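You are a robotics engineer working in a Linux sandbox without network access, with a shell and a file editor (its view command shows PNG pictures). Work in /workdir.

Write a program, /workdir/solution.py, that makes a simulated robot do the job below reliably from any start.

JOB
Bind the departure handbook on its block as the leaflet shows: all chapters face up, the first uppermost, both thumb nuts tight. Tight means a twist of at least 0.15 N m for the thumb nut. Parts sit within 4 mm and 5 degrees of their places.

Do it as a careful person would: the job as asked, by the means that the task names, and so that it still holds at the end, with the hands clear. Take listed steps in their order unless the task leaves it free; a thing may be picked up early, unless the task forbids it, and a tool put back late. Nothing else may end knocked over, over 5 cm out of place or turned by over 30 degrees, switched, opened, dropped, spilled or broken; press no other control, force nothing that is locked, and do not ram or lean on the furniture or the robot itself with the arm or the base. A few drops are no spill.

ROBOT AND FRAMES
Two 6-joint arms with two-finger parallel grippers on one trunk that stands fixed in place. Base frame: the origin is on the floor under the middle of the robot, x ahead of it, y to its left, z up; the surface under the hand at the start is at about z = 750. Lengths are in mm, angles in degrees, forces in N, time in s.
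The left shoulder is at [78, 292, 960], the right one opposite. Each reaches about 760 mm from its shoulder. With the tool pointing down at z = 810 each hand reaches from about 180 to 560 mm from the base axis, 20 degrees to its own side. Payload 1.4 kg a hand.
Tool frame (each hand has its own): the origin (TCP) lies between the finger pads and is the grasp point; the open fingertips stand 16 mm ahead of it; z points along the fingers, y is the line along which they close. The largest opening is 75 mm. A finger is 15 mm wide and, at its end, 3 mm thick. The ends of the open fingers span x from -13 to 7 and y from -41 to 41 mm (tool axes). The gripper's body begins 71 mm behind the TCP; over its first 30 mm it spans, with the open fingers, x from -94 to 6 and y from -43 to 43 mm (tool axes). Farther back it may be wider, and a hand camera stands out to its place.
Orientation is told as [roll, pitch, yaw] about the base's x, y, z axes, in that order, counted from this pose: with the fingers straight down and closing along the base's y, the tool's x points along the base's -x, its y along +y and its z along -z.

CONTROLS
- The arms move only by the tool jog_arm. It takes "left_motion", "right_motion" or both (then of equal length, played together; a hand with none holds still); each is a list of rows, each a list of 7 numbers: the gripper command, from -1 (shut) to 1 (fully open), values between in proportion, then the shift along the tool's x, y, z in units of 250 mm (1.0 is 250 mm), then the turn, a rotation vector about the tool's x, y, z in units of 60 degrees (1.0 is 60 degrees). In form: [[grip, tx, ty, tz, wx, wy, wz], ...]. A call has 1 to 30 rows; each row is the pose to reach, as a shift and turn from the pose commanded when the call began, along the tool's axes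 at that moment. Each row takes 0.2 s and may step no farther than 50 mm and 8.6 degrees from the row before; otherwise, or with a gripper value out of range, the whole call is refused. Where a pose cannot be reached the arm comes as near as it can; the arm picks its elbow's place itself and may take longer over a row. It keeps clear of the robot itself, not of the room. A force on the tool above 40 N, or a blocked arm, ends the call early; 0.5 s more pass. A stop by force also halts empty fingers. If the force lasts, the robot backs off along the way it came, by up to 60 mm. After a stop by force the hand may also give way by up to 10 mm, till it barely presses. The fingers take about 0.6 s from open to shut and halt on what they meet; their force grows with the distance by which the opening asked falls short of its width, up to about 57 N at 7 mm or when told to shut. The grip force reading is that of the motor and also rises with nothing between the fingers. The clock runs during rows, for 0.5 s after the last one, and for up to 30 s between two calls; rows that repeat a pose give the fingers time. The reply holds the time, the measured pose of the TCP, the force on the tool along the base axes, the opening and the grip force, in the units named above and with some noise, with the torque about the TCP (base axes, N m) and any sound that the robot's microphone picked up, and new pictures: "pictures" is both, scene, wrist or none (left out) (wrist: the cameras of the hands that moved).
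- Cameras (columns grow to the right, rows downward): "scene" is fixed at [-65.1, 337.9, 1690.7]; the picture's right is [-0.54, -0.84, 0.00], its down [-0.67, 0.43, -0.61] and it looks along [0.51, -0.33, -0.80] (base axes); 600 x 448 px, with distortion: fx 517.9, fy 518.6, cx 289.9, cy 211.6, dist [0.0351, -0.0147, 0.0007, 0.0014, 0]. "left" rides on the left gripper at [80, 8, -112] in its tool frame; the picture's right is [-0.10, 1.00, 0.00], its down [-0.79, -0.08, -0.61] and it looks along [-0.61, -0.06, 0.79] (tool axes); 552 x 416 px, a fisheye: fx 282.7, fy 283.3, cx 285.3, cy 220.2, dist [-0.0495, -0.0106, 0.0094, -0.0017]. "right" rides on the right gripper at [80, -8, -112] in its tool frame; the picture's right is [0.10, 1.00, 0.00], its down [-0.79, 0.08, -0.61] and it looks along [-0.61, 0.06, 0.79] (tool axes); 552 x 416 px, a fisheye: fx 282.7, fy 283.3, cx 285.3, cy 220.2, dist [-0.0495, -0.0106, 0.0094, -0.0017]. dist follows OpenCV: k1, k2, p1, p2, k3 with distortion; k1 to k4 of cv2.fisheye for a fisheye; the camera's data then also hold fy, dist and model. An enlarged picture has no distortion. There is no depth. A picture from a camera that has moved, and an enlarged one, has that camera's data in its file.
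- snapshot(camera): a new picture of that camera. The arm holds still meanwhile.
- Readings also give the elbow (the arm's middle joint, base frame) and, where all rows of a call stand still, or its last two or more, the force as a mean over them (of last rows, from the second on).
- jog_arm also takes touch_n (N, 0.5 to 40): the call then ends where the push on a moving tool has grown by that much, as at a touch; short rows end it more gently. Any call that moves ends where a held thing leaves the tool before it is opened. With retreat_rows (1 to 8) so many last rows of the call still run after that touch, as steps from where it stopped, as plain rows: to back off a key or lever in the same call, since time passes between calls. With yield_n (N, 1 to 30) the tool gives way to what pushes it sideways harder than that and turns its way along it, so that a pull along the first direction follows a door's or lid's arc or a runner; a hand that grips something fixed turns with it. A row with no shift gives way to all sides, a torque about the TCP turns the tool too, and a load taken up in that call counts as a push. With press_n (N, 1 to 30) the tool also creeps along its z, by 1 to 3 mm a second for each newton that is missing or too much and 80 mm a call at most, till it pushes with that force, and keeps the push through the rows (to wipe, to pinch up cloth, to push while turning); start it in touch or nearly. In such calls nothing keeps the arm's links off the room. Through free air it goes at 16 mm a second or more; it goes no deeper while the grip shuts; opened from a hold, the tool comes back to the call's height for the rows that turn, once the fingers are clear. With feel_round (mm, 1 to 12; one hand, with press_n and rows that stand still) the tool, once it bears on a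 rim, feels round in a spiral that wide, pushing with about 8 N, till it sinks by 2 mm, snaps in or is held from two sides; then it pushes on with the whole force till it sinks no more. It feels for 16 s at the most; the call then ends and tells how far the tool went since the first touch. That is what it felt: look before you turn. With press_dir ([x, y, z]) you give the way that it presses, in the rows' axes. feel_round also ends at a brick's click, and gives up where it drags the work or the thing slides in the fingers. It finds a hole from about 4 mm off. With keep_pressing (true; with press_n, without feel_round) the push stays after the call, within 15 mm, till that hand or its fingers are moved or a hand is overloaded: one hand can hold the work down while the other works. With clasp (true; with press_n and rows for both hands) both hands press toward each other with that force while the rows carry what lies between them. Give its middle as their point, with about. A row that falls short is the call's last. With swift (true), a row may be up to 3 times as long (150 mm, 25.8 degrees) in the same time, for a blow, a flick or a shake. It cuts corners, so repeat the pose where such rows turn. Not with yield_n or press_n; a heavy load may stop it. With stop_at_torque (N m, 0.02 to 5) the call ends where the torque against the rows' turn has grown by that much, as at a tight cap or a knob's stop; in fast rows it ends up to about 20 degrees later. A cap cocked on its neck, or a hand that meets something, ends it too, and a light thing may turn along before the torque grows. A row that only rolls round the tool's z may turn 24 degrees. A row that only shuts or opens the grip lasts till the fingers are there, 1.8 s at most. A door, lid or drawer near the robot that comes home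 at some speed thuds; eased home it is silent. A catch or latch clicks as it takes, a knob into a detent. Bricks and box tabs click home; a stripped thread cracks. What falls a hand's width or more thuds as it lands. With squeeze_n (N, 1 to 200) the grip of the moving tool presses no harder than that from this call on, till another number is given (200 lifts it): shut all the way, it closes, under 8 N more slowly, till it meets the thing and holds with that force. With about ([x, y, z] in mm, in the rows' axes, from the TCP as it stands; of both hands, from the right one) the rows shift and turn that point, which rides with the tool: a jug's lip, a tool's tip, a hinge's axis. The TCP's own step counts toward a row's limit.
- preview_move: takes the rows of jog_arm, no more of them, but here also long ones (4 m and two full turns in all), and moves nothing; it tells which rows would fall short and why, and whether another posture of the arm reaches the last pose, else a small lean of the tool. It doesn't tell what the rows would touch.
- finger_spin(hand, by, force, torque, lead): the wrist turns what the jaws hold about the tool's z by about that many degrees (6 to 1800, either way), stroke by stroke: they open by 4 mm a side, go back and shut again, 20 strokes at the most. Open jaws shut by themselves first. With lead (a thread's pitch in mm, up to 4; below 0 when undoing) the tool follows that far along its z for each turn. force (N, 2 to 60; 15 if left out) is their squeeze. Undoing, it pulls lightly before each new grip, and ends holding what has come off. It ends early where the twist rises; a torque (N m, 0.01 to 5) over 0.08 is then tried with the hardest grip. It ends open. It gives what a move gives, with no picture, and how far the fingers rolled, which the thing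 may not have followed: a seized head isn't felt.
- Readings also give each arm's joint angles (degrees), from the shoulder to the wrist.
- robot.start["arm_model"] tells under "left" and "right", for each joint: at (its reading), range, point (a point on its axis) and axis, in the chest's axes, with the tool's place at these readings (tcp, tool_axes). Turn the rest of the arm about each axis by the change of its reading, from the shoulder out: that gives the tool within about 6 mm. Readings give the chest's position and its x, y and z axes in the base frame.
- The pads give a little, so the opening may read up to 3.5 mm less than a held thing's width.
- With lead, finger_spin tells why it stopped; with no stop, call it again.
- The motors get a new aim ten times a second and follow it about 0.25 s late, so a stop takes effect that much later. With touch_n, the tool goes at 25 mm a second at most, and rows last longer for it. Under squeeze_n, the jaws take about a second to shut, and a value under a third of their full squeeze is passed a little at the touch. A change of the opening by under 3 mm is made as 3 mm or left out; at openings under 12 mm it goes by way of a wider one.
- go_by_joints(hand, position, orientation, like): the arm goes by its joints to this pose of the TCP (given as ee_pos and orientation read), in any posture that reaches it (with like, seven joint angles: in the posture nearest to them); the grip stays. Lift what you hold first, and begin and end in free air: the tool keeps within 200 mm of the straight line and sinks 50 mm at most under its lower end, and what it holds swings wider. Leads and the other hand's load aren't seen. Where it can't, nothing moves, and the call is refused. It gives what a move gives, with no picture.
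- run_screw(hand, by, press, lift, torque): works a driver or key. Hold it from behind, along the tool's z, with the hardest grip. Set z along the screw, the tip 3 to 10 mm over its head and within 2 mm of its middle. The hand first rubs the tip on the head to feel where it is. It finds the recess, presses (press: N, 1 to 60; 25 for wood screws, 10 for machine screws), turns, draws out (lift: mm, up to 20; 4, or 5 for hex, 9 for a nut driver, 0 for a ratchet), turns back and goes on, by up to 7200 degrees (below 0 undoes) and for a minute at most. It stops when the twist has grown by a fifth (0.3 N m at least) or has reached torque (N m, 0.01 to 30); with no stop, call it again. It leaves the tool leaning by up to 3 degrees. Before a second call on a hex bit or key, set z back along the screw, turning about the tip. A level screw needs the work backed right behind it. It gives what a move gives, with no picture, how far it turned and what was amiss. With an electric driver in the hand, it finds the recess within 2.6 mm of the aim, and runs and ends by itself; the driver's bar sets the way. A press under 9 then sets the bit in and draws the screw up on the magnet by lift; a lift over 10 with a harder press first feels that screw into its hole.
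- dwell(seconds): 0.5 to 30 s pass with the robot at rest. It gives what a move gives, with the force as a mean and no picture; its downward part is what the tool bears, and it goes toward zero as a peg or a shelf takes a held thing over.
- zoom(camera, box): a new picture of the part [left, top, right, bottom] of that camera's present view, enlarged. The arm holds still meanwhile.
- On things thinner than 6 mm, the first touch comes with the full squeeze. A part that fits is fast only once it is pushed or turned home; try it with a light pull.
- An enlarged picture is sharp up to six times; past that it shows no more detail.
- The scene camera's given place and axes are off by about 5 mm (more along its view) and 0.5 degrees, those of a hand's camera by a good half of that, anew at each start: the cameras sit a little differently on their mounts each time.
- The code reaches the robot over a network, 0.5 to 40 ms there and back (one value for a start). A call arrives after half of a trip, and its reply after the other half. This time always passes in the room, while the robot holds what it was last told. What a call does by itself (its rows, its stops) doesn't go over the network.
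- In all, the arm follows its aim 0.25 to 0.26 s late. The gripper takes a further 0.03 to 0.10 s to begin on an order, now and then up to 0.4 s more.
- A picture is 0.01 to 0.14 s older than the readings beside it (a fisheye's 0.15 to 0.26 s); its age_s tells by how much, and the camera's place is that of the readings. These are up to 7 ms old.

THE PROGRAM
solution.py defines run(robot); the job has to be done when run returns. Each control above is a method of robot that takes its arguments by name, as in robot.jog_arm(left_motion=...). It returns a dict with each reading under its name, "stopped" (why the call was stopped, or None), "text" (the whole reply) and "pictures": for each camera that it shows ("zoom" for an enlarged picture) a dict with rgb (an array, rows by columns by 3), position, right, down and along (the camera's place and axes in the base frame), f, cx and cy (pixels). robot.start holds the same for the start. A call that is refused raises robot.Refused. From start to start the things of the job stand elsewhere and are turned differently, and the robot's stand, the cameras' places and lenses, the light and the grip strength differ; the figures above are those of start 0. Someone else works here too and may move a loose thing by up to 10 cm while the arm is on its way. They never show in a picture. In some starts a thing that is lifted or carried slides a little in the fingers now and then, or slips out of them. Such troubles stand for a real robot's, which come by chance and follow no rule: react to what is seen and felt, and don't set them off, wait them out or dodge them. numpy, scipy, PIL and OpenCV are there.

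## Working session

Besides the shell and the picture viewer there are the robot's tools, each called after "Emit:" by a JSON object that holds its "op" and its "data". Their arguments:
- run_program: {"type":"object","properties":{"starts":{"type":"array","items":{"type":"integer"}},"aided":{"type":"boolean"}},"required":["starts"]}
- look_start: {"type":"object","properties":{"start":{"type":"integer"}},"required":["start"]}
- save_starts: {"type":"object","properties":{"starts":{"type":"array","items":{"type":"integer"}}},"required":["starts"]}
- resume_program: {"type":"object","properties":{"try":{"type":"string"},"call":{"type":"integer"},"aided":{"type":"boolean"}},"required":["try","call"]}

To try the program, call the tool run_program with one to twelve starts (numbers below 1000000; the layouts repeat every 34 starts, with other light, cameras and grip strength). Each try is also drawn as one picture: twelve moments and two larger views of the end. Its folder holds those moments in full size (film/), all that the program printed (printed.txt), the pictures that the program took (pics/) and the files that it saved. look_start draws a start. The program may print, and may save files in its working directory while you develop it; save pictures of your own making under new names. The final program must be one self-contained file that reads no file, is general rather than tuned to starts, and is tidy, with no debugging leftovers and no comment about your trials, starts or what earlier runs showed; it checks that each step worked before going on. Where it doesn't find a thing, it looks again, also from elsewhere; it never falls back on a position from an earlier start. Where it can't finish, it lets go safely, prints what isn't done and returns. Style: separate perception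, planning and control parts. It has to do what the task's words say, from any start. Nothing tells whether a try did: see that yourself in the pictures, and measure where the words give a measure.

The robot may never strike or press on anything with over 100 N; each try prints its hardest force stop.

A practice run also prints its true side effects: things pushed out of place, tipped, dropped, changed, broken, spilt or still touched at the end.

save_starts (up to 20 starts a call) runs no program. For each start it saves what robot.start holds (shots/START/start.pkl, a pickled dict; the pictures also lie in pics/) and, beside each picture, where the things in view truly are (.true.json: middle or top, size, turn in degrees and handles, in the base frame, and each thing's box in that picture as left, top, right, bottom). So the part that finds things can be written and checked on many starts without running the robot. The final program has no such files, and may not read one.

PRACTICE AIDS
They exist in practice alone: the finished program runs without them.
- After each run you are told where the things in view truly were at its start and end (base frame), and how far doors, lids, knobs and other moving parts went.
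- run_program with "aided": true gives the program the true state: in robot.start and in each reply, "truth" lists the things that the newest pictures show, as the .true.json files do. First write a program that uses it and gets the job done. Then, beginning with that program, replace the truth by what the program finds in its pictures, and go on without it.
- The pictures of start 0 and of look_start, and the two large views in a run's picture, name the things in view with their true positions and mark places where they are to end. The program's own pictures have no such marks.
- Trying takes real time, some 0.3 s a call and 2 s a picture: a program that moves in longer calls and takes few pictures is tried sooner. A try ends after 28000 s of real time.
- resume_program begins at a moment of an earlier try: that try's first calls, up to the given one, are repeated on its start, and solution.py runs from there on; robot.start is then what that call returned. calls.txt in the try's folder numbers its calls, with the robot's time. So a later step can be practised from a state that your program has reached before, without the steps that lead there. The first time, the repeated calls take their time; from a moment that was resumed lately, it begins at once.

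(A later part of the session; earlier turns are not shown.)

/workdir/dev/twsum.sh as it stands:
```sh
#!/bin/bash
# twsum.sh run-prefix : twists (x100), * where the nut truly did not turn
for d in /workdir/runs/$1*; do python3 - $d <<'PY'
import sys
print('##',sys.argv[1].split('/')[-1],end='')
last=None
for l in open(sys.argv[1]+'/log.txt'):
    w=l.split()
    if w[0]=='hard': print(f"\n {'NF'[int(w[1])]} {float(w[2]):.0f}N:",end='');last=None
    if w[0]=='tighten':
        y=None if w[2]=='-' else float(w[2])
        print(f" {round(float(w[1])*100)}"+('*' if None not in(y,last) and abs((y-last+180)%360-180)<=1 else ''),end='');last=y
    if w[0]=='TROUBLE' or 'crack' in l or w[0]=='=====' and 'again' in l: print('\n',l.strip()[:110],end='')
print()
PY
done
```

Emit:
{"op": "run_program", "data": {"starts": [101,120,157,133,104,109,151,72,73,147,84,98], "aided": true}}

```text
start 101: the program ran to its end; ended at 1180 s after 682 calls; force stops 0; side effects: none; picture: runs/046_start101/film.png
truly, at the start (base frame, mm): daily life chapter middle [529.0, -338.0, 835.0], turned 142.0 degrees; enrolment chapter middle [509.0, -220.0, 835.0], turned 131.0 degrees; insurance chapter middle [540.0, -397.0, 835.0], turned 116.0 degrees; bank chapter middle [519.0, -279.0, 835.0], turned 100.0 degrees; housing chapter middle [504.0, -190.0, 835.0], turned 83.0 degrees; flight chapter middle [535.0, -368.0, 835.0], turned 69.0 degrees; visa chapter middle [514.0, -249.0, 835.0], turned 58.0 degrees; front cover middle [524.0, -308.0, 830.0], turned 100.0 degrees; clamping strip middle [549.0, 292.0, 772.0], turned -101.0 degrees; thumb nut middle [549.0, 332.0, 765.0], turned 7.0 degrees; thumb nut middle [623.0, 367.0, 762.0], turned -78.0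 degrees; fastener board middle [554.0, 317.0, 760.0], turned -101.0 degrees; chapter sorter middle [522.0, -294.0, 778.0], turned -80.0 degrees; back cover middle [508.0, 119.0, 835.0], turned -90.0 degrees
truly, at the end (base frame, mm): daily life chapter middle [506.0, 113.0, 815.0], turned -91.0 degrees; enrolment chapter middle [506.0, 113.0, 819.0], turned -91.0 degrees; insurance chapter middle [506.0, 114.0, 823.0], turned -91.0 degrees; bank chapter middle [506.0, 114.0, 827.0], turned -91.0 degrees; housing chapter middle [506.0, 113.0, 831.0], turned -91.0 degrees; flight chapter middle [506.0, 113.0, 835.0], turned -91.0 degrees; visa chapter middle [506.0, 113.0, 839.0], turned -91.0 degrees; front cover middle [506.0, 118.0, 842.0], turned -91.0 degrees; clamping strip middle [508.0, 181.0, 846.0], turned -90.0 degrees; thumb nut middle [468.0, 181.0, 855.0], turned -71.0 degrees; thumb nut middle [548.0, 181.0, 855.0], turned 91.0 degrees; back cover middle [508.0, 119.0, 835.0], turned -90.0 degrees; binding block middle [508.0, 120.0, 782.0], turned -90.0 degrees; chapter sorter middle [522.0, -294.0, 778.0], turned -80.0 degrees; fastener board middle [554.0, 317.0, 760.0], turned -101.0 degrees
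The handbook is bound.

start 120: the program ran to its end; ended at 1347 s after 755 calls; force stops 0; side effects: none; picture: runs/046_start120/film.png
truly, at the start (base frame, mm): daily life chapter middle [490.0, -295.0, 835.0], turned 120.0 degrees; enrolment chapter middle [514.0, -177.0, 835.0], turned 109.0 degrees; insurance chapter middle [478.0, -354.0, 835.0], turned 95.0 degrees; bank chapter middle [502.0, -236.0, 835.0], turned 79.0 degrees; housing chapter middle [520.0, -148.0, 835.0], turned 62.0 degrees; flight chapter middle [484.0, -324.0, 835.0], turned 48.0 degrees; visa chapter middle [508.0, -207.0, 835.0], turned 37.0 degrees; front cover middle [496.0, -265.0, 830.0], turned 79.0 degrees; clamping strip middle [572.0, 355.0, 772.0], turned -62.0 degrees; thumb nut middle [453.0, 350.0, 762.0], turned -50.0 degrees; thumb nut middle [605.0, 416.0, 765.0], turned 24.0 degrees; back cover middle [508.0, 169.0, 835.0], turned -90.0 degrees; binding block middle [508.0, 170.0, 782.0], turned -90.0 degrees; chapter sorter middle [499.0, -251.0, 778.0], turned -101.0 degrees; fastener board middle [561.0, 377.0, 760.0], turned -62.0 degrees
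truly, at the end (base frame, mm): daily life chapter middle [507.0, 164.0, 815.0], turned -91.0 degrees; enrolment chapter middle [506.0, 164.0, 819.0], turned -91.0 degrees; insurance chapter middle [506.0, 164.0, 823.0], turned -91.0 degrees; bank chapter middle [506.0, 164.0, 827.0], turned -91.0 degrees; housing chapter middle [506.0, 164.0, 831.0], turned -91.0 degrees; flight chapter middle [506.0, 164.0, 835.0], turned -91.0 degrees; visa chapter middle [506.0, 164.0, 839.0], turned -91.0 degrees; front cover middle [506.0, 169.0, 842.0], turned -91.0 degrees; clamping strip middle [508.0, 231.0, 846.0], turned -90.0 degrees; thumb nut middle [468.0, 231.0, 855.0], turned -124.0 degrees; thumb nut middle [548.0, 230.0, 855.0], turned 99.0 degrees; back cover middle [508.0, 169.0, 835.0], turned -91.0 degrees; binding block middle [508.0, 170.0, 782.0], turned -90.0 degrees; chapter sorter middle [499.0, -251.0, 778.0], turned -101.0 degrees; fastener board middle [561.0, 377.0, 760.0], turned -62.0 degrees
The handbook is bound.

start 157: the program ran to its end; ended at 1168 s after 661 calls; force stops 0; side effects: none; picture: runs/046_start157/film.png
truly, at the start (base frame, mm): daily life chapter middle [482.0, -243.0, 835.0], turned 125.0 degrees; enrolment chapter middle [496.0, -124.0, 835.0], turned 114.0 degrees; insurance chapter middle [475.0, -302.0, 835.0], turned 100.0 degrees; bank chapter middle [489.0, -183.0, 835.0], turned 83.0 degrees; housing chapter middle [499.0, -94.0, 835.0], turned 67.0 degrees; flight chapter middle [478.0, -273.0, 835.0], turned 53.0 degrees; visa chapter middle [492.0, -153.0, 835.0], turned 42.0 degrees; front cover middle [485.0, -213.0, 830.0], turned 83.0 degrees; clamping strip middle [548.0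, 373.0, 772.0], turned -89.0 degrees; thumb nut middle [448.0, 426.0, 765.0], turned -140.0 degrees; thumb nut middle [620.0, 468.0, 757.0], turned -60.0 degrees; back cover middle [508.0, 219.0, 835.0], turned -90.0 degrees; binding block middle [508.0, 220.0, 782.0], turned -90.0 degrees; chapter sorter middle [487.0, -198.0, 778.0], turned -97.0 degrees; fastener board middle [548.0, 398.0, 760.0], turned -89.0 degrees
truly, at the end (base frame, mm): daily life chapter middle [506.0, 214.0, 815.0], turned -91.0 degrees; enrolment chapter middle [506.0, 214.0, 819.0], turned -91.0 degrees; insurance chapter middle [506.0, 214.0, 823.0], turned -91.0 degrees; bank chapter middle [507.0, 214.0, 827.0], turned -90.0 degrees; housing chapter middle [506.0, 214.0, 831.0], turned -91.0 degrees; flight chapter middle [506.0, 214.0, 835.0], turned -91.0 degrees; visa chapter middle [506.0, 213.0, 839.0], turned -91.0 degrees; front cover middle [506.0, 219.0, 842.0], turned -91.0 degrees; clamping strip middle [509.0, 281.0, 845.0], turned -91.0 degrees; thumb nut middle [468.0, 281.0, 855.0], turned 149.0 degrees; thumb nut middle [548.0, 280.0, 855.0], turned -170.0 degrees; back cover middle [508.0, 219.0, 835.0], turned -91.0 degrees; binding block middle [508.0, 220.0, 782.0], turned -90.0 degrees; chapter sorter middle [487.0, -198.0, 778.0], turned -97.0 degrees; fastener board middle [548.0, 398.0, 760.0], turned -89.0 degrees
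The handbook is bound.

start 133: the program ran to its end; ended at 1303 s after 736 calls; force stops 0; side effects: none; picture: runs/046_start133/film.png
truly, at the start (base frame, mm): daily life chapter middle [519.0, -244.0, 835.0], turned 131.0 degrees; enrolment chapter middle [520.0, -124.0, 835.0], turned 120.0 degrees; insurance chapter middle [519.0, -304.0, 835.0], turned 106.0 degrees; bank chapter middle [520.0, -184.0, 835.0], turned 90.0 degrees; housing chapter middle [520.0, -94.0, 835.0], turned 73.0 degrees; flight chapter middle [519.0, -274.0, 835.0], turned 59.0 degrees; visa chapter middle [520.0, -154.0, 835.0], turned 48.0 degrees; front cover middle [519.0, -214.0, 830.0], turned 90.0 degrees; clamping strip middle [502.0, 432.0, 772.0], turned -73.0 degrees; thumb nut middle [471.0, 342.0, 757.0], turned -113.0 degrees; thumb nut middle [424.0, 342.0, 757.0], turned 12.0 degrees; back cover middle [508.0, 219.0, 835.0], turned -90.0 degrees; binding block middle [508.0, 220.0, 782.0], turned -90.0 degrees; chapter sorter middle [519.0, -199.0, 778.0], turned -90.0 degrees; fastener board middle [495.0, 455.0, 760.0], turned -73.0 degrees
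truly, at the end (base frame, mm): daily life chapter middle [506.0, 214.0, 815.0], turned -91.0 degrees; enrolment chapter middle [506.0, 214.0, 819.0], turned -91.0 degrees; insurance chapter middle [506.0, 214.0, 823.0], turned -91.0 degrees; bank chapter middle [506.0, 214.0, 827.0], turned -91.0 degrees; housing chapter middle [506.0, 214.0, 831.0], turned -91.0 degrees; flight chapter middle [506.0, 214.0, 835.0], turned -91.0 degrees; visa chapter middle [507.0, 214.0, 839.0], turned -90.0 degrees; front cover middle [506.0, 219.0, 842.0], turned -91.0 degrees; clamping strip middle [509.0, 281.0, 846.0], turned -90.0 degrees; thumb nut middle [468.0, 281.0, 855.0], turned 132.0 degrees; thumb nut middle [548.0, 281.0, 855.0], turned 177.0 degrees; back cover middle [508.0, 219.0, 835.0], turned -90.0 degrees; binding block middle [508.0, 220.0, 782.0], turned -90.0 degrees; chapter sorter middle [519.0, -199.0, 778.0], turned -90.0 degrees; fastener board middle [495.0, 455.0, 760.0], turned -73.0 degrees
The handbook is bound.

start 104: the program ran to its end; ended at 1041 s after 600 calls; force stops 0; side effects: none; picture: runs/046_start104/film.png
truly, at the start (base frame, mm): daily life chapter middle [374.0, -243.0, 835.0], turned 132.0 degrees; enrolment chapter middle [374.0, -123.0, 835.0], turned 121.0 degrees; insurance chapter middle [374.0, -303.0, 835.0], turned 106.0 degrees; bank chapter middle [374.0, -183.0, 835.0], turned 90.0 degrees; housing chapter middle [374.0, -93.0, 835.0], turned 73.0 degrees; flight chapter middle [374.0, -273.0, 835.0], turned 59.0 degrees; visa chapter middle [374.0, -153.0, 835.0], turned 48.0 degrees; front cover middle [374.0, -213.0, 830.0], turned 90.0 degrees; clamping strip middle [444.0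, 408.0, 772.0], turned -100.0 degrees; thumb nut middle [308.0, 403.0, 757.0], turned -158.0 degrees; thumb nut middle [442.0, 341.0, 757.0], turned -45.0 degrees; back cover middle [408.0, 219.0, 835.0], turned -90.0 degrees; binding block middle [408.0, 220.0, 782.0], turned -90.0 degrees; chapter sorter middle [374.0, -199.0, 778.0], turned -90.0 degrees
truly, at the end (base frame, mm): daily life chapter middle [407.0, 214.0, 815.0], turned -91.0 degrees; enrolment chapter middle [406.0, 213.0, 819.0], turned -92.0 degrees; insurance chapter middle [407.0, 214.0, 823.0], turned -91.0 degrees; bank chapter middle [406.0, 214.0, 827.0], turned -91.0 degrees; housing chapter middle [406.0, 214.0, 831.0], turned -91.0 degrees; flight chapter middle [407.0, 214.0, 835.0], turned -91.0 degrees; visa chapter middle [406.0, 213.0, 839.0], turned -91.0 degrees; front cover middle [406.0, 219.0, 842.0], turned -92.0 degrees; clamping strip middle [409.0, 280.0, 846.0], turned -91.0 degrees; thumb nut middle [449.0, 281.0, 855.0], turned 134.0 degrees; thumb nut middle [369.0, 281.0, 855.0], turned -137.0 degrees; back cover middle [408.0, 219.0, 835.0], turned -91.0 degrees; binding block middle [408.0, 220.0, 782.0], turned -90.0 degrees; chapter sorter middle [374.0, -199.0, 778.0], turned -90.0 degrees; fastener board middle [448.0, 432.0, 760.0], turned -100.0 degrees
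The handbook is bound.

start 109: the program ran to its end; ended at 990 s after 543 calls; force stops 0; side effects: none; picture: runs/046_start109/film.png
truly, at the start (base frame, mm): daily life chapter middle [392.0, -296.0, 835.0], turned 130.0 degrees; enrolment chapter middle [396.0, -176.0, 835.0], turned 119.0 degrees; insurance chapter middle [391.0, -355.0, 835.0], turned 105.0 degrees; bank chapter middle [394.0, -236.0, 835.0], turned 88.0 degrees; housing chapter middle [396.0, -146.0, 835.0], turned 72.0 degrees; flight chapter middle [392.0, -326.0, 835.0], turned 58.0 degrees; visa chapter middle [395.0, -206.0, 835.0], turned 47.0 degrees; front cover middle [393.0, -266.0, 830.0], turned 88.0 degrees; clamping strip middle [442.0, 316.0, 772.0], turned -100.0 degrees; thumb nut middle [371.0, 429.0, 757.0], turned 98.0 degrees; thumb nut middle [461.0, 428.0, 757.0], turned -19.0 degrees; back cover middle [408.0, 169.0, 835.0], turned -90.0 degrees; binding block middle [408.0, 170.0, 782.0], turned -90.0 degrees; chapter sorter middle [394.0, -251.0, 778.0], turned -92.0 degrees; fastener board middle [446.0, 340.0, 760.0], turned -100.0 degrees
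truly, at the end (base frame, mm): daily life chapter middle [406.0, 163.0, 815.0], turned -91.0 degrees; enrolment chapter middle [407.0, 164.0, 819.0], turned -91.0 degrees; insurance chapter middle [406.0, 164.0, 823.0], turned -91.0 degrees; bank chapter middle [408.0, 164.0, 827.0], turned -91.0 degrees; housing chapter middle [406.0, 164.0, 831.0], turned -91.0 degrees; flight chapter middle [407.0, 164.0, 835.0], turned -91.0 degrees; visa chapter middle [406.0, 163.0, 839.0], turned -91.0 degrees; front cover middle [406.0, 169.0, 842.0], turned -91.0 degrees; clamping strip middle [409.0, 230.0, 846.0], turned -90.0 degrees; thumb nut middle [448.0, 230.0, 855.0], turned -74.0 degrees; thumb nut middle [368.0, 231.0, 855.0], turned -88.0 degrees; back cover middle [408.0, 169.0, 835.0], turned -90.0 degrees; binding block middle [408.0, 170.0, 782.0], turned -90.0 degrees; chapter sorter middle [394.0, -251.0, 778.0], turned -92.0 degrees; fastener board middle [446.0, 340.0, 760.0], turned -100.0 degrees
The handbook is bound.

start 151: the program ran to its end; ended at 1110 s after 638 calls; force stops 0; side effects: none; picture: runs/046_start151/film.png
truly, at the start (base frame, mm): daily life chapter middle [406.0, -395.0, 835.0], turned 119.0 degrees; enrolment chapter middle [432.0, -278.0, 835.0], turned 108.0 degrees; insurance chapter middle [393.0, -454.0, 835.0], turned 94.0 degrees; bank chapter middle [419.0, -337.0, 835.0], turned 77.0 degrees; housing chapter middle [439.0, -249.0, 835.0], turned 61.0 degrees; flight chapter middle [399.0, -425.0, 835.0], turned 47.0 degrees; visa chapter middle [426.0, -308.0, 835.0], turned 36.0 degrees; front cover middle [413.0, -366.0, 830.0], turned 77.0 degrees; clamping strip middle [416.0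, 261.0, 772.0], turned -102.0 degrees; thumb nut middle [434.0, 191.0, 757.0], turned -62.0 degrees; thumb nut middle [504.0, 284.0, 765.0], turned -170.0 degrees; fastener board middle [421.0, 286.0, 760.0], turned -102.0 degrees; back cover middle [408.0, 69.0, 835.0], turned -90.0 degrees; binding block middle [408.0, 70.0, 782.0], turned -90.0 degrees; chapter sorter middle [416.0, -352.0, 778.0], turned -103.0 degrees
truly, at the end (base frame, mm): daily life chapter middle [406.0, 64.0, 815.0], turned -91.0 degrees; enrolment chapter middle [406.0, 64.0, 819.0], turned -91.0 degrees; insurance chapter middle [406.0, 64.0, 823.0], turned -91.0 degrees; bank chapter middle [406.0, 64.0, 827.0], turned -91.0 degrees; housing chapter middle [406.0, 63.0, 831.0], turned -91.0 degrees; flight chapter middle [406.0, 64.0, 835.0], turned -91.0 degrees; visa chapter middle [406.0, 64.0, 839.0], turned -91.0 degrees; front cover middle [407.0, 68.0, 842.0], turned -91.0 degrees; clamping strip middle [409.0, 130.0, 845.0], turned -91.0 degrees; thumb nut middle [448.0, 130.0, 855.0], turned 3.0 degrees; thumb nut middle [368.0, 131.0, 855.0], turned 102.0 degrees; back cover middle [408.0, 69.0, 835.0], turned -91.0 degrees; binding block middle [408.0, 70.0, 782.0], turned -90.0 degrees; chapter sorter middle [416.0, -352.0, 778.0], turned -103.0 degrees; fastener board middle [421.0, 286.0, 760.0], turned -102.0 degrees
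The handbook is bound.

start 72: the program ran to its end; ended at 1112 s after 629 calls; force stops 0; side effects: none; picture: runs/046_start72/film.png
truly, at the start (base frame, mm): daily life chapter middle [496.0, -294.0, 835.0], turned 146.0 degrees; enrolment chapter middle [466.0, -178.0, 835.0], turned 135.0 degrees; insurance chapter middle [510.0, -353.0, 835.0], turned 121.0 degrees; bank chapter middle [481.0, -236.0, 835.0], turned 104.0 degrees; housing chapter middle [459.0, -149.0, 835.0], turned 88.0 degrees; flight chapter middle [503.0, -324.0, 835.0], turned 74.0 degrees; visa chapter middle [473.0, -207.0, 835.0], turned 63.0 degrees; front cover middle [488.0, -265.0, 830.0], turned 104.0 degrees; clamping strip middle [475.0, 330.0, 772.0], turned -85.0 degrees; thumb nut middle [473.0, 397.0, 765.0], turned -16.0 degrees; thumb nut middle [368.0, 406.0, 763.0], turned 46.0 degrees; back cover middle [458.0, 169.0, 835.0], turned -90.0 degrees; binding block middle [458.0, 170.0, 782.0], turned -90.0 degrees; chapter sorter middle [485.0, -251.0, 778.0], turned -76.0 degrees; fastener board middle [473.0, 354.0, 760.0], turned -85.0 degrees
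truly, at the end (base frame, mm): daily life chapter middle [456.0, 163.0, 815.0], turned -91.0 degrees; enrolment chapter middle [456.0, 163.0, 819.0], turned -91.0 degrees; insurance chapter middle [456.0, 163.0, 823.0], turned -91.0 degrees; bank chapter middle [456.0, 163.0, 827.0], turned -91.0 degrees; housing chapter middle [456.0, 164.0, 831.0], turned -91.0 degrees; flight chapter middle [456.0, 163.0, 835.0], turned -91.0 degrees; visa chapter middle [457.0, 164.0, 839.0], turned -90.0 degrees; front cover middle [456.0, 169.0, 842.0], turned -92.0 degrees; clamping strip middle [458.0, 230.0, 846.0], turned -90.0 degrees; thumb nut middle [418.0, 231.0, 855.0], turned -80.0 degrees; thumb nut middle [498.0, 231.0, 855.0], turned -167.0 degrees; back cover middle [458.0, 169.0, 835.0], turned -90.0 degrees; binding block middle [458.0, 170.0, 782.0], turned -90.0 degrees; chapter sorter middle [485.0, -251.0, 778.0], turned -76.0 degrees; fastener board middle [473.0, 354.0, 760.0], turned -85.0 degrees
The handbook is bound.

start 73: the program ran to its end; ended at 1120 s after 643 calls; force stops 0; side effects: none; picture: runs/046_start73/film.png
truly, at the start (base frame, mm): daily life chapter middle [429.0, -237.0, 835.0], turned 127.0 degrees; enrolment chapter middle [440.0, -118.0, 835.0], turned 116.0 degrees; insurance chapter middle [424.0, -297.0, 835.0], turned 101.0 degrees; bank chapter middle [435.0, -177.0, 835.0], turned 85.0 degrees; housing chapter middle [443.0, -88.0, 835.0], turned 68.0 degrees; flight chapter middle [427.0, -267.0, 835.0], turned 54.0 degrees; visa chapter middle [437.0, -148.0, 835.0], turned 43.0 degrees; front cover middle [432.0, -207.0, 830.0], turned 85.0 degrees; clamping strip middle [404.0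, 349.0, 772.0], turned -90.0 degrees; thumb nut middle [513.0, 412.0, 762.0], turned 11.0 degrees; thumb nut middle [406.0, 403.0, 765.0], turned 69.0 degrees; back cover middle [408.0, 219.0, 835.0], turned -90.0 degrees; binding block middle [408.0, 220.0, 782.0], turned -90.0 degrees; chapter sorter middle [433.0, -193.0, 778.0], turned -95.0 degrees; fastener board middle [404.0, 374.0, 760.0], turned -90.0 degrees
truly, at the end (base frame, mm): daily life chapter middle [406.0, 214.0, 815.0], turned -91.0 degrees; enrolment chapter middle [407.0, 214.0, 819.0], turned -91.0 degrees; insurance chapter middle [406.0, 214.0, 823.0], turned -91.0 degrees; bank chapter middle [406.0, 214.0, 827.0], turned -91.0 degrees; housing chapter middle [406.0, 214.0, 831.0], turned -91.0 degrees; flight chapter middle [406.0, 214.0, 835.0], turned -91.0 degrees; visa chapter middle [406.0, 214.0, 839.0], turned -91.0 degrees; front cover middle [406.0, 219.0, 842.0], turned -92.0 degrees; clamping strip middle [409.0, 281.0, 846.0], turned -90.0 degrees; thumb nut middle [448.0, 281.0, 855.0], turned 2.0 degrees; thumb nut middle [368.0, 281.0, 855.0], turned 23.0 degrees; back cover middle [408.0, 219.0, 835.0], turned -91.0 degrees; binding block middle [408.0, 220.0, 782.0], turned -90.0 degrees; fastener board middle [405.0, 374.0, 760.0], turned -90.0 degrees; chapter sorter middle [433.0, -193.0, 778.0], turned -95.0 degrees
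Could not put on the visa chapter at try 1: the right arm was stopped: stopped in row 6 (right hand): the held thing left the tool; the commanded pose is now the measured one
Could not screw on the far thumb nut at try 1: the left arm was stopped: stopped in row 14 (left hand): the held thing left the tool; the commanded pose is now the measured one
Could not screw on the far thumb nut at try 2: the left arm was stopped: stopped in row 11 (left hand): the held thing left the tool; the commanded pose is now the measured one
The handbook is bound.

start 147: the program ran to its end; ended at 1171 s after 660 calls; force stops 0; side effects: none; picture: runs/046_start147/film.png
truly, at the start (base frame, mm): daily life chapter middle [474.0, -395.0, 835.0], turned 136.0 degrees; enrolment chapter middle [465.0, -276.0, 835.0], turned 125.0 degrees; insurance chapter middle [479.0, -455.0, 835.0], turned 111.0 degrees; bank chapter middle [469.0, -336.0, 835.0], turned 95.0 degrees; housing chapter middle [462.0, -246.0, 835.0], turned 78.0 degrees; flight chapter middle [477.0, -425.0, 835.0], turned 64.0 degrees; visa chapter middle [467.0, -306.0, 835.0], turned 53.0 degrees; front cover middle [472.0, -365.0, 830.0], turned 95.0 degrees; clamping strip middle [460.0, 238.0, 772.0], turned -86.0 degrees; thumb nut middle [438.0, 323.0, 762.0], turned -109.0 degrees; thumb nut middle [508.0, 201.0, 762.0], turned -28.0 degrees; fastener board middle [458.0, 263.0, 760.0], turned -86.0 degrees; back cover middle [458.0, 69.0, 835.0], turned -90.0 degrees; binding block middle [458.0, 70.0, 782.0], turned -90.0 degrees; chapter sorter middle [471.0, -351.0, 778.0], turned -85.0 degrees
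truly, at the end (base frame, mm): daily life chapter middle [456.0, 63.0, 815.0], turned -91.0 degrees; enrolment chapter middle [456.0, 63.0, 819.0], turned -91.0 degrees; insurance chapter middle [456.0, 64.0, 823.0], turned -91.0 degrees; bank chapter middle [456.0, 64.0, 827.0], turned -91.0 degrees; housing chapter middle [457.0, 64.0, 831.0], turned -91.0 degrees; flight chapter middle [456.0, 64.0, 835.0], turned -91.0 degrees; visa chapter middle [456.0, 64.0, 839.0], turned -91.0 degrees; front cover middle [456.0, 69.0, 842.0], turned -91.0 degrees; clamping strip middle [459.0, 131.0, 846.0], turned -90.0 degrees; thumb nut middle [498.0, 131.0, 855.0], turned -24.0 degrees; thumb nut middle [418.0, 131.0, 855.0], turned -111.0 degrees; back cover middle [458.0, 69.0, 835.0], turned -90.0 degrees; binding block middle [458.0, 70.0, 782.0], turned -90.0 degrees; chapter sorter middle [471.0, -351.0, 778.0], turned -85.0 degrees; fastener board middle [458.0, 263.0, 760.0], turned -86.0 degrees
Could not screw on the far thumb nut at try 1: the left arm was stopped: stopped in row 7 (left hand): the held thing left the tool; the commanded pose is now the measured one
The handbook is bound.

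start 84: the program ran to its end; ended at 1141 s after 634 calls; force stops 0; side effects: none; picture: runs/046_start84/film.png
truly, at the start (base frame, mm): daily life chapter middle [487.0, -287.0, 835.0], turned 134.0 degrees; enrolment chapter middle [482.0, -167.0, 835.0], turned 123.0 degrees; insurance chapter middle [490.0, -347.0, 835.0], turned 109.0 degrees; bank chapter middle [485.0, -227.0, 835.0], turned 93.0 degrees; housing chapter middle [480.0, -137.0, 835.0], turned 76.0 degrees; flight chapter middle [489.0, -317.0, 835.0], turned 62.0 degrees; visa chapter middle [483.0, -197.0, 835.0], turned 51.0 degrees; front cover middle [486.0, -257.0, 830.0], turned 93.0 degrees; clamping strip middle [455.0, 336.0, 772.0], turned -108.0 degrees; thumb nut middle [370.0, 419.0, 763.0], turned 48.0 degrees; thumb nut middle [438.0, 430.0, 763.0], turned 24.0 degrees; back cover middle [458.0, 169.0, 835.0], turned -90.0 degrees; binding block middle [458.0, 170.0, 782.0], turned -90.0 degrees; chapter sorter middle [485.0, -243.0, 778.0], turned -87.0 degrees; fastener board middle [463.0, 359.0, 760.0], turned -108.0 degrees
truly, at the end (base frame, mm): daily life chapter middle [456.0, 164.0, 815.0], turned -91.0 degrees; enrolment chapter middle [456.0, 164.0, 819.0], turned -91.0 degrees; insurance chapter middle [456.0, 164.0, 823.0], turned -91.0 degrees; bank chapter middle [456.0, 164.0, 827.0], turned -91.0 degrees; housing chapter middle [456.0, 164.0, 831.0], turned -91.0 degrees; flight chapter middle [456.0, 164.0, 835.0], turned -91.0 degrees; visa chapter middle [456.0, 164.0, 839.0], turned -91.0 degrees; front cover middle [456.0, 169.0, 842.0], turned -91.0 degrees; clamping strip middle [459.0, 230.0, 846.0], turned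 -90.0 degrees; thumb nut middle [498.0, 231.0, 855.0], turned -93.0 degrees; thumb nut middle [418.0, 231.0, 855.0], turned -60.0 degrees; back cover middle [458.0, 169.0, 835.0], turned -90.0 degrees; binding block middle [458.0, 170.0, 782.0], turned -90.0 degrees; chapter sorter middle [485.0, -243.0, 778.0], turned -87.0 degrees; fastener board middle [463.0, 359.0, 760.0], turned -108.0 degrees
The handbook is bound.

start 98: the program ran to its end; ended at 1197 s after 676 calls; force stops 0; side effects: none; picture: runs/046_start98/film.png
truly, at the start (base frame, mm): daily life chapter middle [451.0, -195.0, 836.0], turned 86.0 degrees; enrolment chapter middle [461.0, -76.0, 835.0], turned 88.0 degrees; insurance chapter middle [447.0, -257.0, 835.0], turned 86.0 degrees; bank chapter middle [456.0, -136.0, 835.0], turned 86.0 degrees; housing chapter middle [463.0, -46.0, 835.0], turned 85.0 degrees; flight chapter middle [449.0, -227.0, 836.0], turned -94.0 degrees; visa chapter middle [459.0, -106.0, 835.0], turned 82.0 degrees; front cover middle [454.0, -166.0, 830.0], turned 86.0 degrees; clamping strip middle [458.0, 435.0, 772.0], turned -90.0 degrees; thumb nut middle [356.0, 389.0, 757.0], turned -41.0 degrees; thumb nut middle [518.0, 396.0, 762.0], turned -114.0 degrees; chapter sorter middle [455.0, -151.0, 778.0], turned -94.0 degrees; back cover middle [458.0, 269.0, 835.0], turned -90.0 degrees; binding block middle [458.0, 270.0, 782.0], turned -90.0 degrees; fastener board middle [458.0, 460.0, 760.0], turned -90.0 degrees
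truly, at the end (base frame, mm): daily life chapter middle [456.0, 263.0, 815.0], turned -91.0 degrees; enrolment chapter middle [455.0, 264.0, 819.0], turned -91.0 degrees; insurance chapter middle [456.0, 264.0, 823.0], turned -91.0 degrees; bank chapter middle [456.0, 264.0, 827.0], turned -91.0 degrees; housing chapter middle [456.0, 264.0, 831.0], turned -91.0 degrees; flight chapter middle [456.0, 264.0, 835.0], turned -91.0 degrees; visa chapter middle [456.0, 264.0, 839.0], turned -91.0 degrees; front cover middle [456.0, 269.0, 842.0], turned -91.0 degrees; clamping strip middle [458.0, 331.0, 846.0], turned -91.0 degrees; thumb nut middle [498.0, 331.0, 855.0], turned -144.0 degrees; thumb nut middle [418.0, 331.0, 855.0], turned -177.0 degrees; back cover middle [458.0, 269.0, 835.0], turned -90.0 degrees; binding block middle [458.0, 270.0, 782.0], turned -90.0 degrees; chapter sorter middle [455.0, -151.0, 778.0], turned -94.0 degrees; fastener board middle [458.0, 460.0, 760.0], turned -90.0 degrees
Could not try both thumb nuts again at try 1: the left arm was stopped: stopped in row 6 (left hand): the held thing left the tool; the commanded pose is now the measured one
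Could not try both thumb nuts again at try 2: the left arm was stopped: stopped in row 6 (left hand): the held thing left the tool; the commanded pose is now the measured one
The handbook is bound.
```

```bash
cd /workdir && dev/twsum.sh 046
```

```text
## 046_start101
 N 50N: 19 18 20 22 24 19 23 30 39 40 38 39 43 46 47
 N 51N: 26 14* 38* 41 48 45 49 55 52 56 48 37* 41* 34* 34*
 N 51N: 38 37* 35* 29* 13* 51* 57 54 52 61 42* 22*
 F 51N: 18 26 28 25 33 30 35 39 36 33 26* 26* 14* 38* 38
 F 51N: 25 22* 30* 41 49 50 48 55 18
 ===== try both thumb nuts again 1114.5 2506
 N 50N: 8 49* 49* 37* 39* 34*
 F 51N: 19 48 52 47 49 44* 16
## 046_start104
 N 50N: 11 17 24 24 16 24 35 34 40 44 47 49 45 49 51
 N 50N: 21 18* 43* 44 48 41 37* 33* 28*
 F 50N: 4 8 2 4 5
 F 50N: 19 32 31 29 27* 14* 37* 36 40 44 42 42 52 55 54
 F 50N: 22 14* 50 55 57 48 30*
 ===== try both thumb nuts again 978.9 2203
 N 50N: 22 21 23 24 29 34 40 35 51* 33*
 F 50N: 31 33* 29* 21* 39* 52 56 57 44 18*
## 046_start109
 N 58N: 16 18 17 22 14* 23 22 21 22 26 25 38 40 43 44
 N 58N: 32 15* 24* 36 41 39 42 44 49 48 51 49 49 56 55
 N 58N: 11 20* 54* 52 41* 44* 35*
 F 58N: 3 8 6 4 4
 F 58N: 22 21 25 25 31 31 34 26* 20* 38 43 40 45 42 47
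 F 58N: 27 18* 32* 49 51 55 61 58 61 63 60 43* 19*
 ===== try both thumb nuts again 938.3 2181
 N 58N: 24 26 13* 31* 58* 43*
 F 58N: 21 15* 52* 49* 42* 41* 30*
## 046_start120
 N 52N: 22 21 24 28 26 25 27 26 28 25 29 33 33 36 31
 N 52N: 16 33 32 34 39 40 37 41 39 54* 49* 46* 43* 4*
 F 52N: 1 4
 F 52N: 10 13 16 13 19 20 23 26 24 30 36 30 31 34 35
 F 52N: 21 21* 35 37 42 43 42 42 50 52 53 50 50 41* 44*
 F 52N: 42 46* 46* 41* 29* 22* 39* 54* 62 62 65 1*
 ===== try both thumb nuts again 1281.8 2814
 N 52N: 41 40* 33* 30* 62* 55* 34*
 F 52N: 38 13* 44* 53 48* 49* 42* 11*
## 046_start133
 N 50N: 22 25 20 24 32 30 35 30 14* 38* 36 36 38 36 39
 N 50N: 32 12* 28* 36 33 42 40 46 44 44 49 46 44* 42* 37*
 N 50N: 46 37* 41* 35* 32* 29* 27* 56* 47* 17*
 F 50N: 1 3
 F 50N: 0 2
 F 50N: 17 22 19 25 24 11 11 17 19 16 17 38 33 32* 30*
 F 49N: 34 32* 28* 20* 31* 45 47 50 53 50 50 57 59 47 11*
 ===== try both thumb nuts again 1226.3 2799
 N 50N: 48 46* 44* 35* 36* 29* 30* 60* 49* 16*
 F 50N: 47 58 43* 24* 13* 46* 56* 47* 38*
## 046_start147
 N 57N: 22 25 21 25 28 35 33 41 34 42 45 44 43* 38* 28*
 N 56N: 34 33* 30* 37* 40 45 42 53 52 57 53 55 51 65 47*
 N 57N: 45 74* 48*
 F 57N: 14 14 20 17 21 14 22 21 29 24 30 36 37 33 36
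 F 57N: 38 40 42 39 42 44 47 48 47 54 54 47 54 53 52
 F 57N: 44 53 59 55 42* 44* 42* 38* 23* 50*
 TROUBLE the left arm was stopped: stopped in row 7 (left hand): the held thing left the tool; the commanded po
 F 57N: 42 21* 40* 55 54 58 56 52* 52* 33*
 ===== try both thumb nuts again 1128.4 2577
 N 57N: 42 72* 56*
 F 57N: 30 59* 72 47*
## 046_start151
 N 55N: 26 26 26 28 30 33 35 33 36 35 39 40 36 27* 41
 N 56N: 34 33* 28* 41 43 43 43 48 75 47*
 F 56N: 4 2
 F 55N: 15 14 15 14 17 19 20 18 22 23 23 22 30 26 31
 F 55N: 26 34 35 36 37 31* 27* 35 43 42 44 45 45 52 54
 F 55N: 32 28* 38* 54 52 56 53 57 57 60 76 46*
 ===== try both thumb nuts again 1047.7 2461
 N 55N: 54 56* 49* 47* 37* 40* 32* 42* 70* 50*
 F 55N: 29 27* 66* 53* 49*
## 046_start157
 N 56N: 31 27 27 30 32 32 34 37 38 36 32 36 37 36 38
 N 56N: 32 40 35 34 39 68 59* 41*
 F 56N: 1 2
 F 56N: 3 3
 F 56N: 24 32 32 42 38 39 26* 38 43 41 52 48 52 53 50
 F 56N: 37 31* 46* 46 52 59 62 60 66 60 67 68 61 36* 19*
 ===== try both thumb nuts again 1105.7 2439
 N 56N: 50 45* 45* 43* 26* 62* 66* 15*
 F 56N: 58 48* 25* 24* 64* 51* 52* 47*
## 046_start72
 N 53N: 20 23 21 19 20 19 23 26 28 18* 15* 30 36 38 30
 N 53N: 28 8* 25* 29 27 32 33 37 36 39 37 36 42 39 46
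 N 53N: 23 9* 43* 50 40* 37* 35* 26*
 F 53N: 32 29* 18* 19* 41* 50 48 50 50 52 55 44 27*
 ===== try both thumb nuts again 1047.0 2290
 N 53N: 36 20* 10* 50* 44* 36* 38* 23*
 F 54N: 29 13* 19* 52* 39* 38* 39* 23*
## 046_start73
 TROUBLE the right arm was stopped: stopped in row 6 (right hand): the held thing left the tool; the commanded 
 N 51N: 21 22 23 27 20 18* 29 41 37 41 48 51 51 50 46
 N 51N: 25 15* 43 45 48 53 51 57 51 55 57 36* 14*
 TROUBLE the left arm was stopped: stopped in row 14 (left hand): the held thing left the tool; the commanded p
 TROUBLE the left arm was stopped: stopped in row 11 (left hand): the held thing left the tool; the commanded p
 F 51N: 16 20 24 27 31 32 30 40 41 39 43 26* 12* 41* 44
 F 51N: 24 11* 32* 47 48 38* 34* 38* 26*
 ===== try both thumb nuts again 1058.6 2284
 N 51N: 20 16* 51* 40* 40* 35*
 F 51N: 51 40* 25* 14* 50* 48 42* 42* 34*
## 046_start84
 N 57N: 13 10 14 17 14 19 17 20 22 22 20 22 24* 24 32
 N 57N: 26 26 28 22 17* 30 30 36 32 33 35 37 35 38 42
 N 56N: 28 21* 36* 46 44 49 43 49 58 39* 16*
 F 56N: 14 21 23 28 22 28 31 31 34 38 43 45 40 47 47
 F 57N: 27 28* 39* 47 53 57 59 59 52 58 54 56 60 39* 17*
 ===== try both thumb nuts again 1071.6 2461
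 N 57N: 45 46* 42* 38* 29* 35* 18* 37* 64* 37*
 F 57N: 51 45* 23* 11* 45* 45* 34* 40* 32* 0*
## 046_start98
 N 56N: 30 32 28 8* 32* 40 41 41 39 42 46 44 49 51 49
 N 56N: 15 14* 42* 51 51 43* 42* 32*
 F 56N: 20 24 27 27 32 32 41 36 30* 33* 23* 21* 43 45 51
 F 55N: 21 18* 42* 44 50 51 58 57 60 37* 9*
 ===== try both thumb nuts again 1025.8 2232
 N 56N: 24 27 51 28*
 F 57N: 39 43* 36* 35* 30* 28* 21* 19* 50* 40*
 TROUBLE the left arm was stopped: stopped in row 6 (left hand): the held thing left the tool; the commanded po
 N 56N: 14 59* 49* 30*
 F 56N: 39 50* 37* 36* 29* 24* 21* 19* 33* 39*
 TROUBLE the left arm was stopped: stopped in row 6 (left hand): the held thing left the tool; the commanded po
 N 56N: 15 61* 53* 27*
 F 56N: 20 49* 41* 38* 34* 28*
```

```bash
cd /workdir && cat > dev/t46.py <<'EOF'
import glob,re,ast,sys,numpy as np
for d in sorted(glob.glob('runs/%s*'%sys.argv[1])):
    S={0:[],1:[]};post=None;T={0:[],1:[]};cum={0:None,1:None};last={}
    def upd(p,y,exp):
        if cum[p] is None: cum[p]=0
        else:
            dlt=(last[p]-y+40)%360-40
            cum[p]+=dlt
        last[p]=y
    for l in open(d+'/log.txt'):
        w=l.split()
        if l.startswith('=====') and 'near' in l:post=0
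        if l.startswith('=====') and 'far' in l:post=1
        if w[0]=='hard':hp=int(w[1])
        if re.match(r'stroke \d',l):
            n=ast.literal_eval(l[l.index('[('):]) if '[(' in l else []
            if not n: continue
            n=sorted(n)[-1 if post else 0]
            upd(post,n[1],0);S[post].append((cum[post],n[0][2]))
        if w[0]=='tighten' and w[2]!='-':
            upd(hp,float(w[2]),0);T[hp].append((cum[hp],float(w[1])))
    o=[]
    for p in (0,1):
        a=np.array(S[p]);t=np.array(T[p]);z=a[:,1]+a[:,0]*0.8/360
        z=z[:-1];lo,hi=z.max()-.5,z.min()+.5
        z0=(lo+hi)/2
        k=np.flatnonzero(t[:,1]>0.12)[0]
        o.append(f"{'NF'[p]} z_end {z0-cum[p]*0.8/360:.2f} +-{(hi-lo)/2:.2f} turn {cum[p]:.0f} first>{t[k,1]:.2f} at z {z0-t[k,0]*.8/360:.2f}")
    print(d[-9:],' | '.join(o))
EOF
python3 dev/t46.py 046; grep -E "^stroke [0-9]" runs/046_start151/log.txt | cut -c1-200
```

```text
_start101 N z_end 854.67 +-0.25 turn 2058 first>0.19 at z 855.08 | F z_end 854.63 +-0.06 turn 2326 first>0.18 at z 854.92
_start104 N z_end 855.17 +-0.24 turn 2058 first>0.17 at z 855.53 | F z_end 855.01 +-0.21 turn 2142 first>0.19 at z 855.25
_start109 N z_end 854.69 +-0.25 turn 2052 first>0.16 at z 855.11 | F z_end 854.75 +-0.00 turn 2151 first>0.22 at z 855.04
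_start120 N z_end 854.88 +-0.01 turn 2067 first>0.22 at z 855.24 | F z_end 854.77 +-0.22 turn 2386 first>0.13 at z 855.19
_start133 N z_end 854.94 +-0.01 turn 2051 first>0.22 at z 855.27 | F z_end 854.66 +-0.14 turn 2357 first>0.17 at z 854.98
_start147 N z_end 854.94 +-0.02 turn 2043 first>0.22 at z 855.27 | F z_end 854.71 +-0.19 turn 2367 first>0.14 at z 855.24
_start151 N z_end 854.67 +-0.24 turn 2057 first>0.26 at z 854.93 | F z_end 854.47 +-0.00 turn 2271 first>0.15 at z 855.00
_start157 N z_end 854.67 +-0.25 turn 2059 first>0.31 at z 854.97 | F z_end 854.68 +-0.23 turn 2455 first>0.24 at z 855.02
6_start72 N z_end 854.93 +-0.00 turn 2047 first>0.20 at z 855.33 | F z_end 854.71 +-0.02 turn 2136 first>0.32 at z 854.82
6_start73 N z_end 854.72 +-0.25 turn 2038 first>0.21 at z 855.03 | F z_end 854.85 +-0.01 turn 2085 first>0.16 at z 855.06
6_start84 N z_end 854.65 +-0.25 turn 2065 first>0.13 at z 855.13 | F z_end 854.36 +-0.24 turn 2196 first>0.14 at z 854.75
6_start98 N z_end 854.73 +-0.25 turn 2035 first>0.30 at z 854.97 | F z_end 854.61 +-0.25 turn 2090 first>0.20 at z 854.86
stroke 215 False 24.0 [0.33 -2.71 13.74] 1.15 [-0.06 -0.17 0.12] 903 [([367.0, 131.0, 859.0], -1.0, 0)]
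stroke 431 False 24.0 [1.2 -0.13 9.86] 0.47 [-0.03 -0.16 0.06] 948 [([368.0, 131.0, 859.0], 135.0, 0)]
stroke 646 False 24.2 [2.61 0.43 10.31] 0.64 [-0.16 -0.12 0.08] 988 [([368.0, 131.0, 858.0], -89.0, 0)]
stroke 862 False 23.8 [2.39 0.28 9.48] 0.24 [-0.2 -0.14 0.12] 1026 [([368.0, 131.0, 858.0], 51.0, 0)]
stroke 1077 False 23.8 [1.19 -0.61 9.92] 0.28 [0.03 -0.05 0.1 ] 1075 [([368.0, 131.0, 857.0], -174.0, 0)]
stroke 1293 False 23.6 [1.57 -0.06 8.76] 0.79 [-0.2 -0.16 0.11] 1121 [([369.0, 131.0, 857.0], -38.0, 0)]
stroke 1509 False 23.8 [1.83 0.71 10.36] 0.65 [-0.23 -0.08 0.1 ] 1160 [([369.0, 131.0, 856.0], 98.0, 0)]
stroke 1725 False 23.6 [2.41 0.12 9.18] 0.24 [-0.2 -0.24 0.09] 1204 [([369.0, 131.0, 856.0], -127.0, 0)]
stroke 1940 False 24.0 [1.75 0.3 9.51] 0.37 [-0.13 -0.14 0.15] 1250 [([369.0, 131.0, 855.0], 9.0, 0)]
stroke 2078 True 23.6 [-2.95 3.4 7.32] 0.97 [0.02 0.09 -0.01] 1296 [([369.0, 131.0, 855.0], -136.0, 0)]
stroke 191 True 24.2 [-0.01 -4.03 10.24] 1.54 [0.17 0.35 0.07] 1652 [([447.0, 131.0, 860.0], 114.0, 0), ([367.0, 132.0, 855.0], 102.0, 0)]
stroke 409 False 23.6 [0.56 -2.91 8.65] 0.59 [-0.05 -0.11 0.07] 1716 [([447.0, 132.0, 859.0], -121.0, 0), ([367.0, 132.0, 855.0], 102.0, 0)]
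stroke 627 False 23.8 [1.52 -1.1 10.38] 0.55 [-0.15 -0.15 0.12] 1749 [([448.0, 131.0, 858.0], 15.0, 0), ([368.0, 132.0, 855.0], 102.0, 0)]
stroke 845 False 23.6 [2.49 0.17 10.65] 0.95 [-0.19 -0.14 0.04] 1781 [([448.0, 131.0, 858.0], 150.0, 0), ([368.0, 132.0, 855.0], 102.0, 0)]
stroke 1063 False 23.8 [2.29 -0.29 10.1 ] 0.96 [-0.23 -0.21 0.09] 1810 [([448.0, 131.0, 858.0], -74.0, 0), ([368.0, 132.0, 855.0], 102.0, 0)]
stroke 1282 False 23.6 [2.47 -0.11 10.48] 0.56 [-0.08 0.04 0.11] 1847 [([448.0, 131.0, 857.0], 60.0, 0), ([368.0, 131.0, 855.0], 102.0, 0)]
stroke 1500 False 23.8 [2.83 0.46 10.76] 0.86 [-0.2 -0.18 0.08] 1882 [([448.0, 131.0, 857.0], -164.0, 0), ([368.0, 131.0, 855.0], 102.0, 0)]
stroke 1718 False 23.6 [3.7 0.25 8.69] 0.57 [0.09 0.21 0.12] 1925 [([449.0, 131.0, 856.0], -30.0, 0), ([369.0, 131.0, 855.0], 102.0, 0)]
stroke 1937 False 23.8 [1.63 -0.66 8.02] 0.48 [0.09 0.19 0.1 ] 1967 [([448.0, 131.0, 856.0], 105.0, 0), ([368.0, 131.0, 855.0], 102.0, 0)]
stroke 2155 True 23.6 [1.69 -0.24 6.26] 0.33 [-0.09 0.02 -0.02] 2022 [([448.0, 130.0, 855.0], -119.0, 0), ([368.0, 131.0, 855.0], 102.0, 0)]
```

```bash
cd /workdir && awk '/both thumb nuts again/{f=1} f&&/^(tighten|hard|shut|TROUBLE)/' runs/046_start98/log.txt | cut -c1-110; ls pics out | head -40; ls runs | head -8; ls runs/001* runs/002* | head -40
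```

```text
shut 23.5 [0.8 0.3 -2.1] [0.1 -0. 0.1]
hard 0 56.2 0.1
tighten 0.24 -165.0 101.97 23.5 [-0.3 1.5 -1.2 1. -0.4 -2.2] [-0.2 -1.5 9.9]
tighten 0.27 -172.0 94.99 23.5 [-0.2 1.5 -1.3 0.9 -0.3 -3. ] [-0.4 -1.8 9.8]
tighten 0.51 -177.0 87.93 23.8 [0. 1.4 -1.2 0.7 -0.3 -3.6] [-0.6 -1.8 9.5]
tighten 0.28 -177.0 79.32 23.8 [0.3 1.4 -1.3 0.2 -0.1 -2.5] [-0.6 -1.5 9.2]
shut 23.5 [-1.2 -0.6 -0.5] [0. 0. -0.3]
hard 1 56.7 0.1
tighten 0.39 -137.0 104.36 23.5 [-0.1 1.4 -0.8 0.8 -0. -3.3] [-0.1 1.7 8. ]
tighten 0.43 -137.0 97.27 23.5 [0.1 1.5 -1.2 1. -0. -4. ] [-0.3 1.3 7.9]
tighten 0.36 -138.0 88.95 23.5 [0.1 1.5 -1.2 1.1 -0.1 -3.4] [-0.8 0.3 7.6]
tighten 0.35 -138.0 81.0 23.8 [0.3 1.5 -1.1 1.1 -0.1 -3. ] [-0.9 1. 7.5]
tighten 0.3 -138.0 73.28 23.8 [0.5 1.5 -1.2 1.3 0. -2.7] [-1. 1. 7.3]
tighten 0.28 -139.0 66.21 23.5 [0.7 1.3 -1. 1.3 -0. -3.1] [-0. 1.9 7. ]
tighten 0.21 -139.0 58.34 23.5 [0.7 1.1 -0.7 1.2 0.1 -2.5] [0.4 2.4 6.7]
tighten 0.19 -139.0 51.13 23.1 [0.8 1.4 -1.1 1.9 0.1 -2.5] [1.1 2.4 6.7]
tighten 0.5 -139.0 45.95 23.1 [0.8 1.3 -1. 1.7 0.1 -4.5] [1.8 2.9 6.8]
tighten 0.4 -140.0 38.11 23.5 [0.8 1. -0.4 1.7 -0.5 -3.8] [3.5 2.9 6.7]
TROUBLE the left arm was stopped: stopped in row 6 (left hand): the held thing left the tool; the commanded po
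shut 23.1 [-0.1 0.4 -0.1] [-0.1 -0.2 0. ]
hard 0 56.1 0.1
tighten 0.14 -177.0 101.66 23.1 [-0.2 1.5 -1. -0. -0.6 -1.9] [-0.4 -0.3 8.1]
tighten 0.59 -177.0 96.06 23.1 [0. 1.5 -1. 0.7 0.3 -4.1] [-0.9 -1. 7.6]
tighten 0.49 -177.0 88.32 23.8 [0.2 1.5 -1. 0.7 -0.3 -4. ] [-0.3 -0.1 7.6]
tighten 0.3 -177.0 79.84 23.8 [0.4 1.3 -0.9 0.9 -0. -3. ] [-0.6 -0.5 7.3]
shut 23.1 [-1.7 -1.4 -1.1] [0.3 0. -0.3]
hard 1 56.4 0.1
tighten 0.39 -140.0 104.08 23.1 [-0.1 1.5 -1.1 0.9 -0.2 -3.1] [-0.1 2.4 8.5]
tighten 0.5 -140.0 97.03 23.5 [0.2 1.5 -1.2 0.9 0. -3.8] [0.2 2.8 8.5]
tighten 0.37 -141.0 88.86 23.5 [0.2 1.4 -1. 0.9 -0.2 -3.3] [0.4 1.3 8.2]
tighten 0.36 -141.0 81.11 23.8 [0.2 1.1 -0.7 0.6 -0. -3.1] [0.3 1.4 7.9]
tighten 0.29 -141.0 73.36 23.8 [0.5 1.4 -1.2 1.2 0.1 -2.8] [0.4 2.2 7.7]
tighten 0.24 -142.0 65.71 23.5 [0.7 1.3 -1.1 1.5 0.2 -2.6] [1.2 3.1 7.4]
tighten 0.21 -142.0 58.27 23.5 [0.8 1.1 -0.8 1.3 0.3 -2.4] [1.6 4. 7.4]
tighten 0.19 -142.0 50.78 23.1 [0.8 1.5 -1.4 2.3 0.1 -2.2] [3. 4.6 7.4]
tighten 0.33 -142.0 44.65 23.1 [0.8 1.2 -0.9 1.8 -0.2 -3.2] [3.1 3.4 7.1]
tighten 0.39 -142.0 37.9 23.1 [0.8 1.1 -0.8 2. 0. -3.6] [4.5 3.9 7.2]
TROUBLE the left arm was stopped: stopped in row 6 (left hand): the held thing left the tool; the commanded po
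shut 23.1 [-0.2 -0.1 -1.2] [0.1 -0.2 -0.3]
hard 0 56.1 0.1
tighten 0.15 -177.0 101.85 23.1 [-0.4 1.4 -1.1 1. -0.9 -2.1] [-0.3 -0.6 9.1]
tighten 0.61 -177.0 95.96 23.1 [0. 1.4 -1.1 0.7 -0.1 -4. ] [-0.7 0.5 8.8]
tighten 0.53 -177.0 88.5 23.8 [0.2 1.5 -1.3 0.4 -0.2 -4.2] [0.6 -0.3 8.8]
tighten 0.27 -177.0 79.56 23.8 [0.3 1.1 -0.7 0.8 -0.2 -2.8] [0.2 -0.1 8.5]
shut 23.1 [-1. -0.6 -1.2] [-0.3 -0.1 0.2]
hard 1 56.2 0.1
tighten 0.2 -143.0 102.74 23.1 [0. 1.4 -0.9 -0.8 -0.2 -1.7] [0.7 2. 8.9]
tighten 0.49 -143.0 96.77 23.1 [0.1 1.1 -0.5 0.3 -0.2 -3.6] [0.3 0.5 8.7]
tighten 0.41 -143.0 89.06 23.5 [0.1 1.4 -1. 0.3 -0. -3.5] [0.7 0.6 8.6]
tighten 0.38 -144.0 81.34 23.5 [0.2 1.6 -1.4 1.3 -0.2 -3.4] [0.2 0.1 8.3]
tighten 0.34 -144.0 73.68 23.8 [0.4 1.2 -0.9 0.9 0.1 -3.2] [0.1 1. 8.1]
tighten 0.28 -144.0 66.08 23.8 [0.6 1.3 -1.1 1.2 0. -3. ] [0.4 1.7 7.8]
out:
a.png
b.png
m0.jpg
m12.jpg
m24.jpg

pics:
003_start10
003_start28
004_start10
005_start4
005_start5
006_start5
007_start4
007_start5ls: cannot access 'runs/001*': No such file or directory
ls: cannot access 'runs/002*': No such file or directory
```

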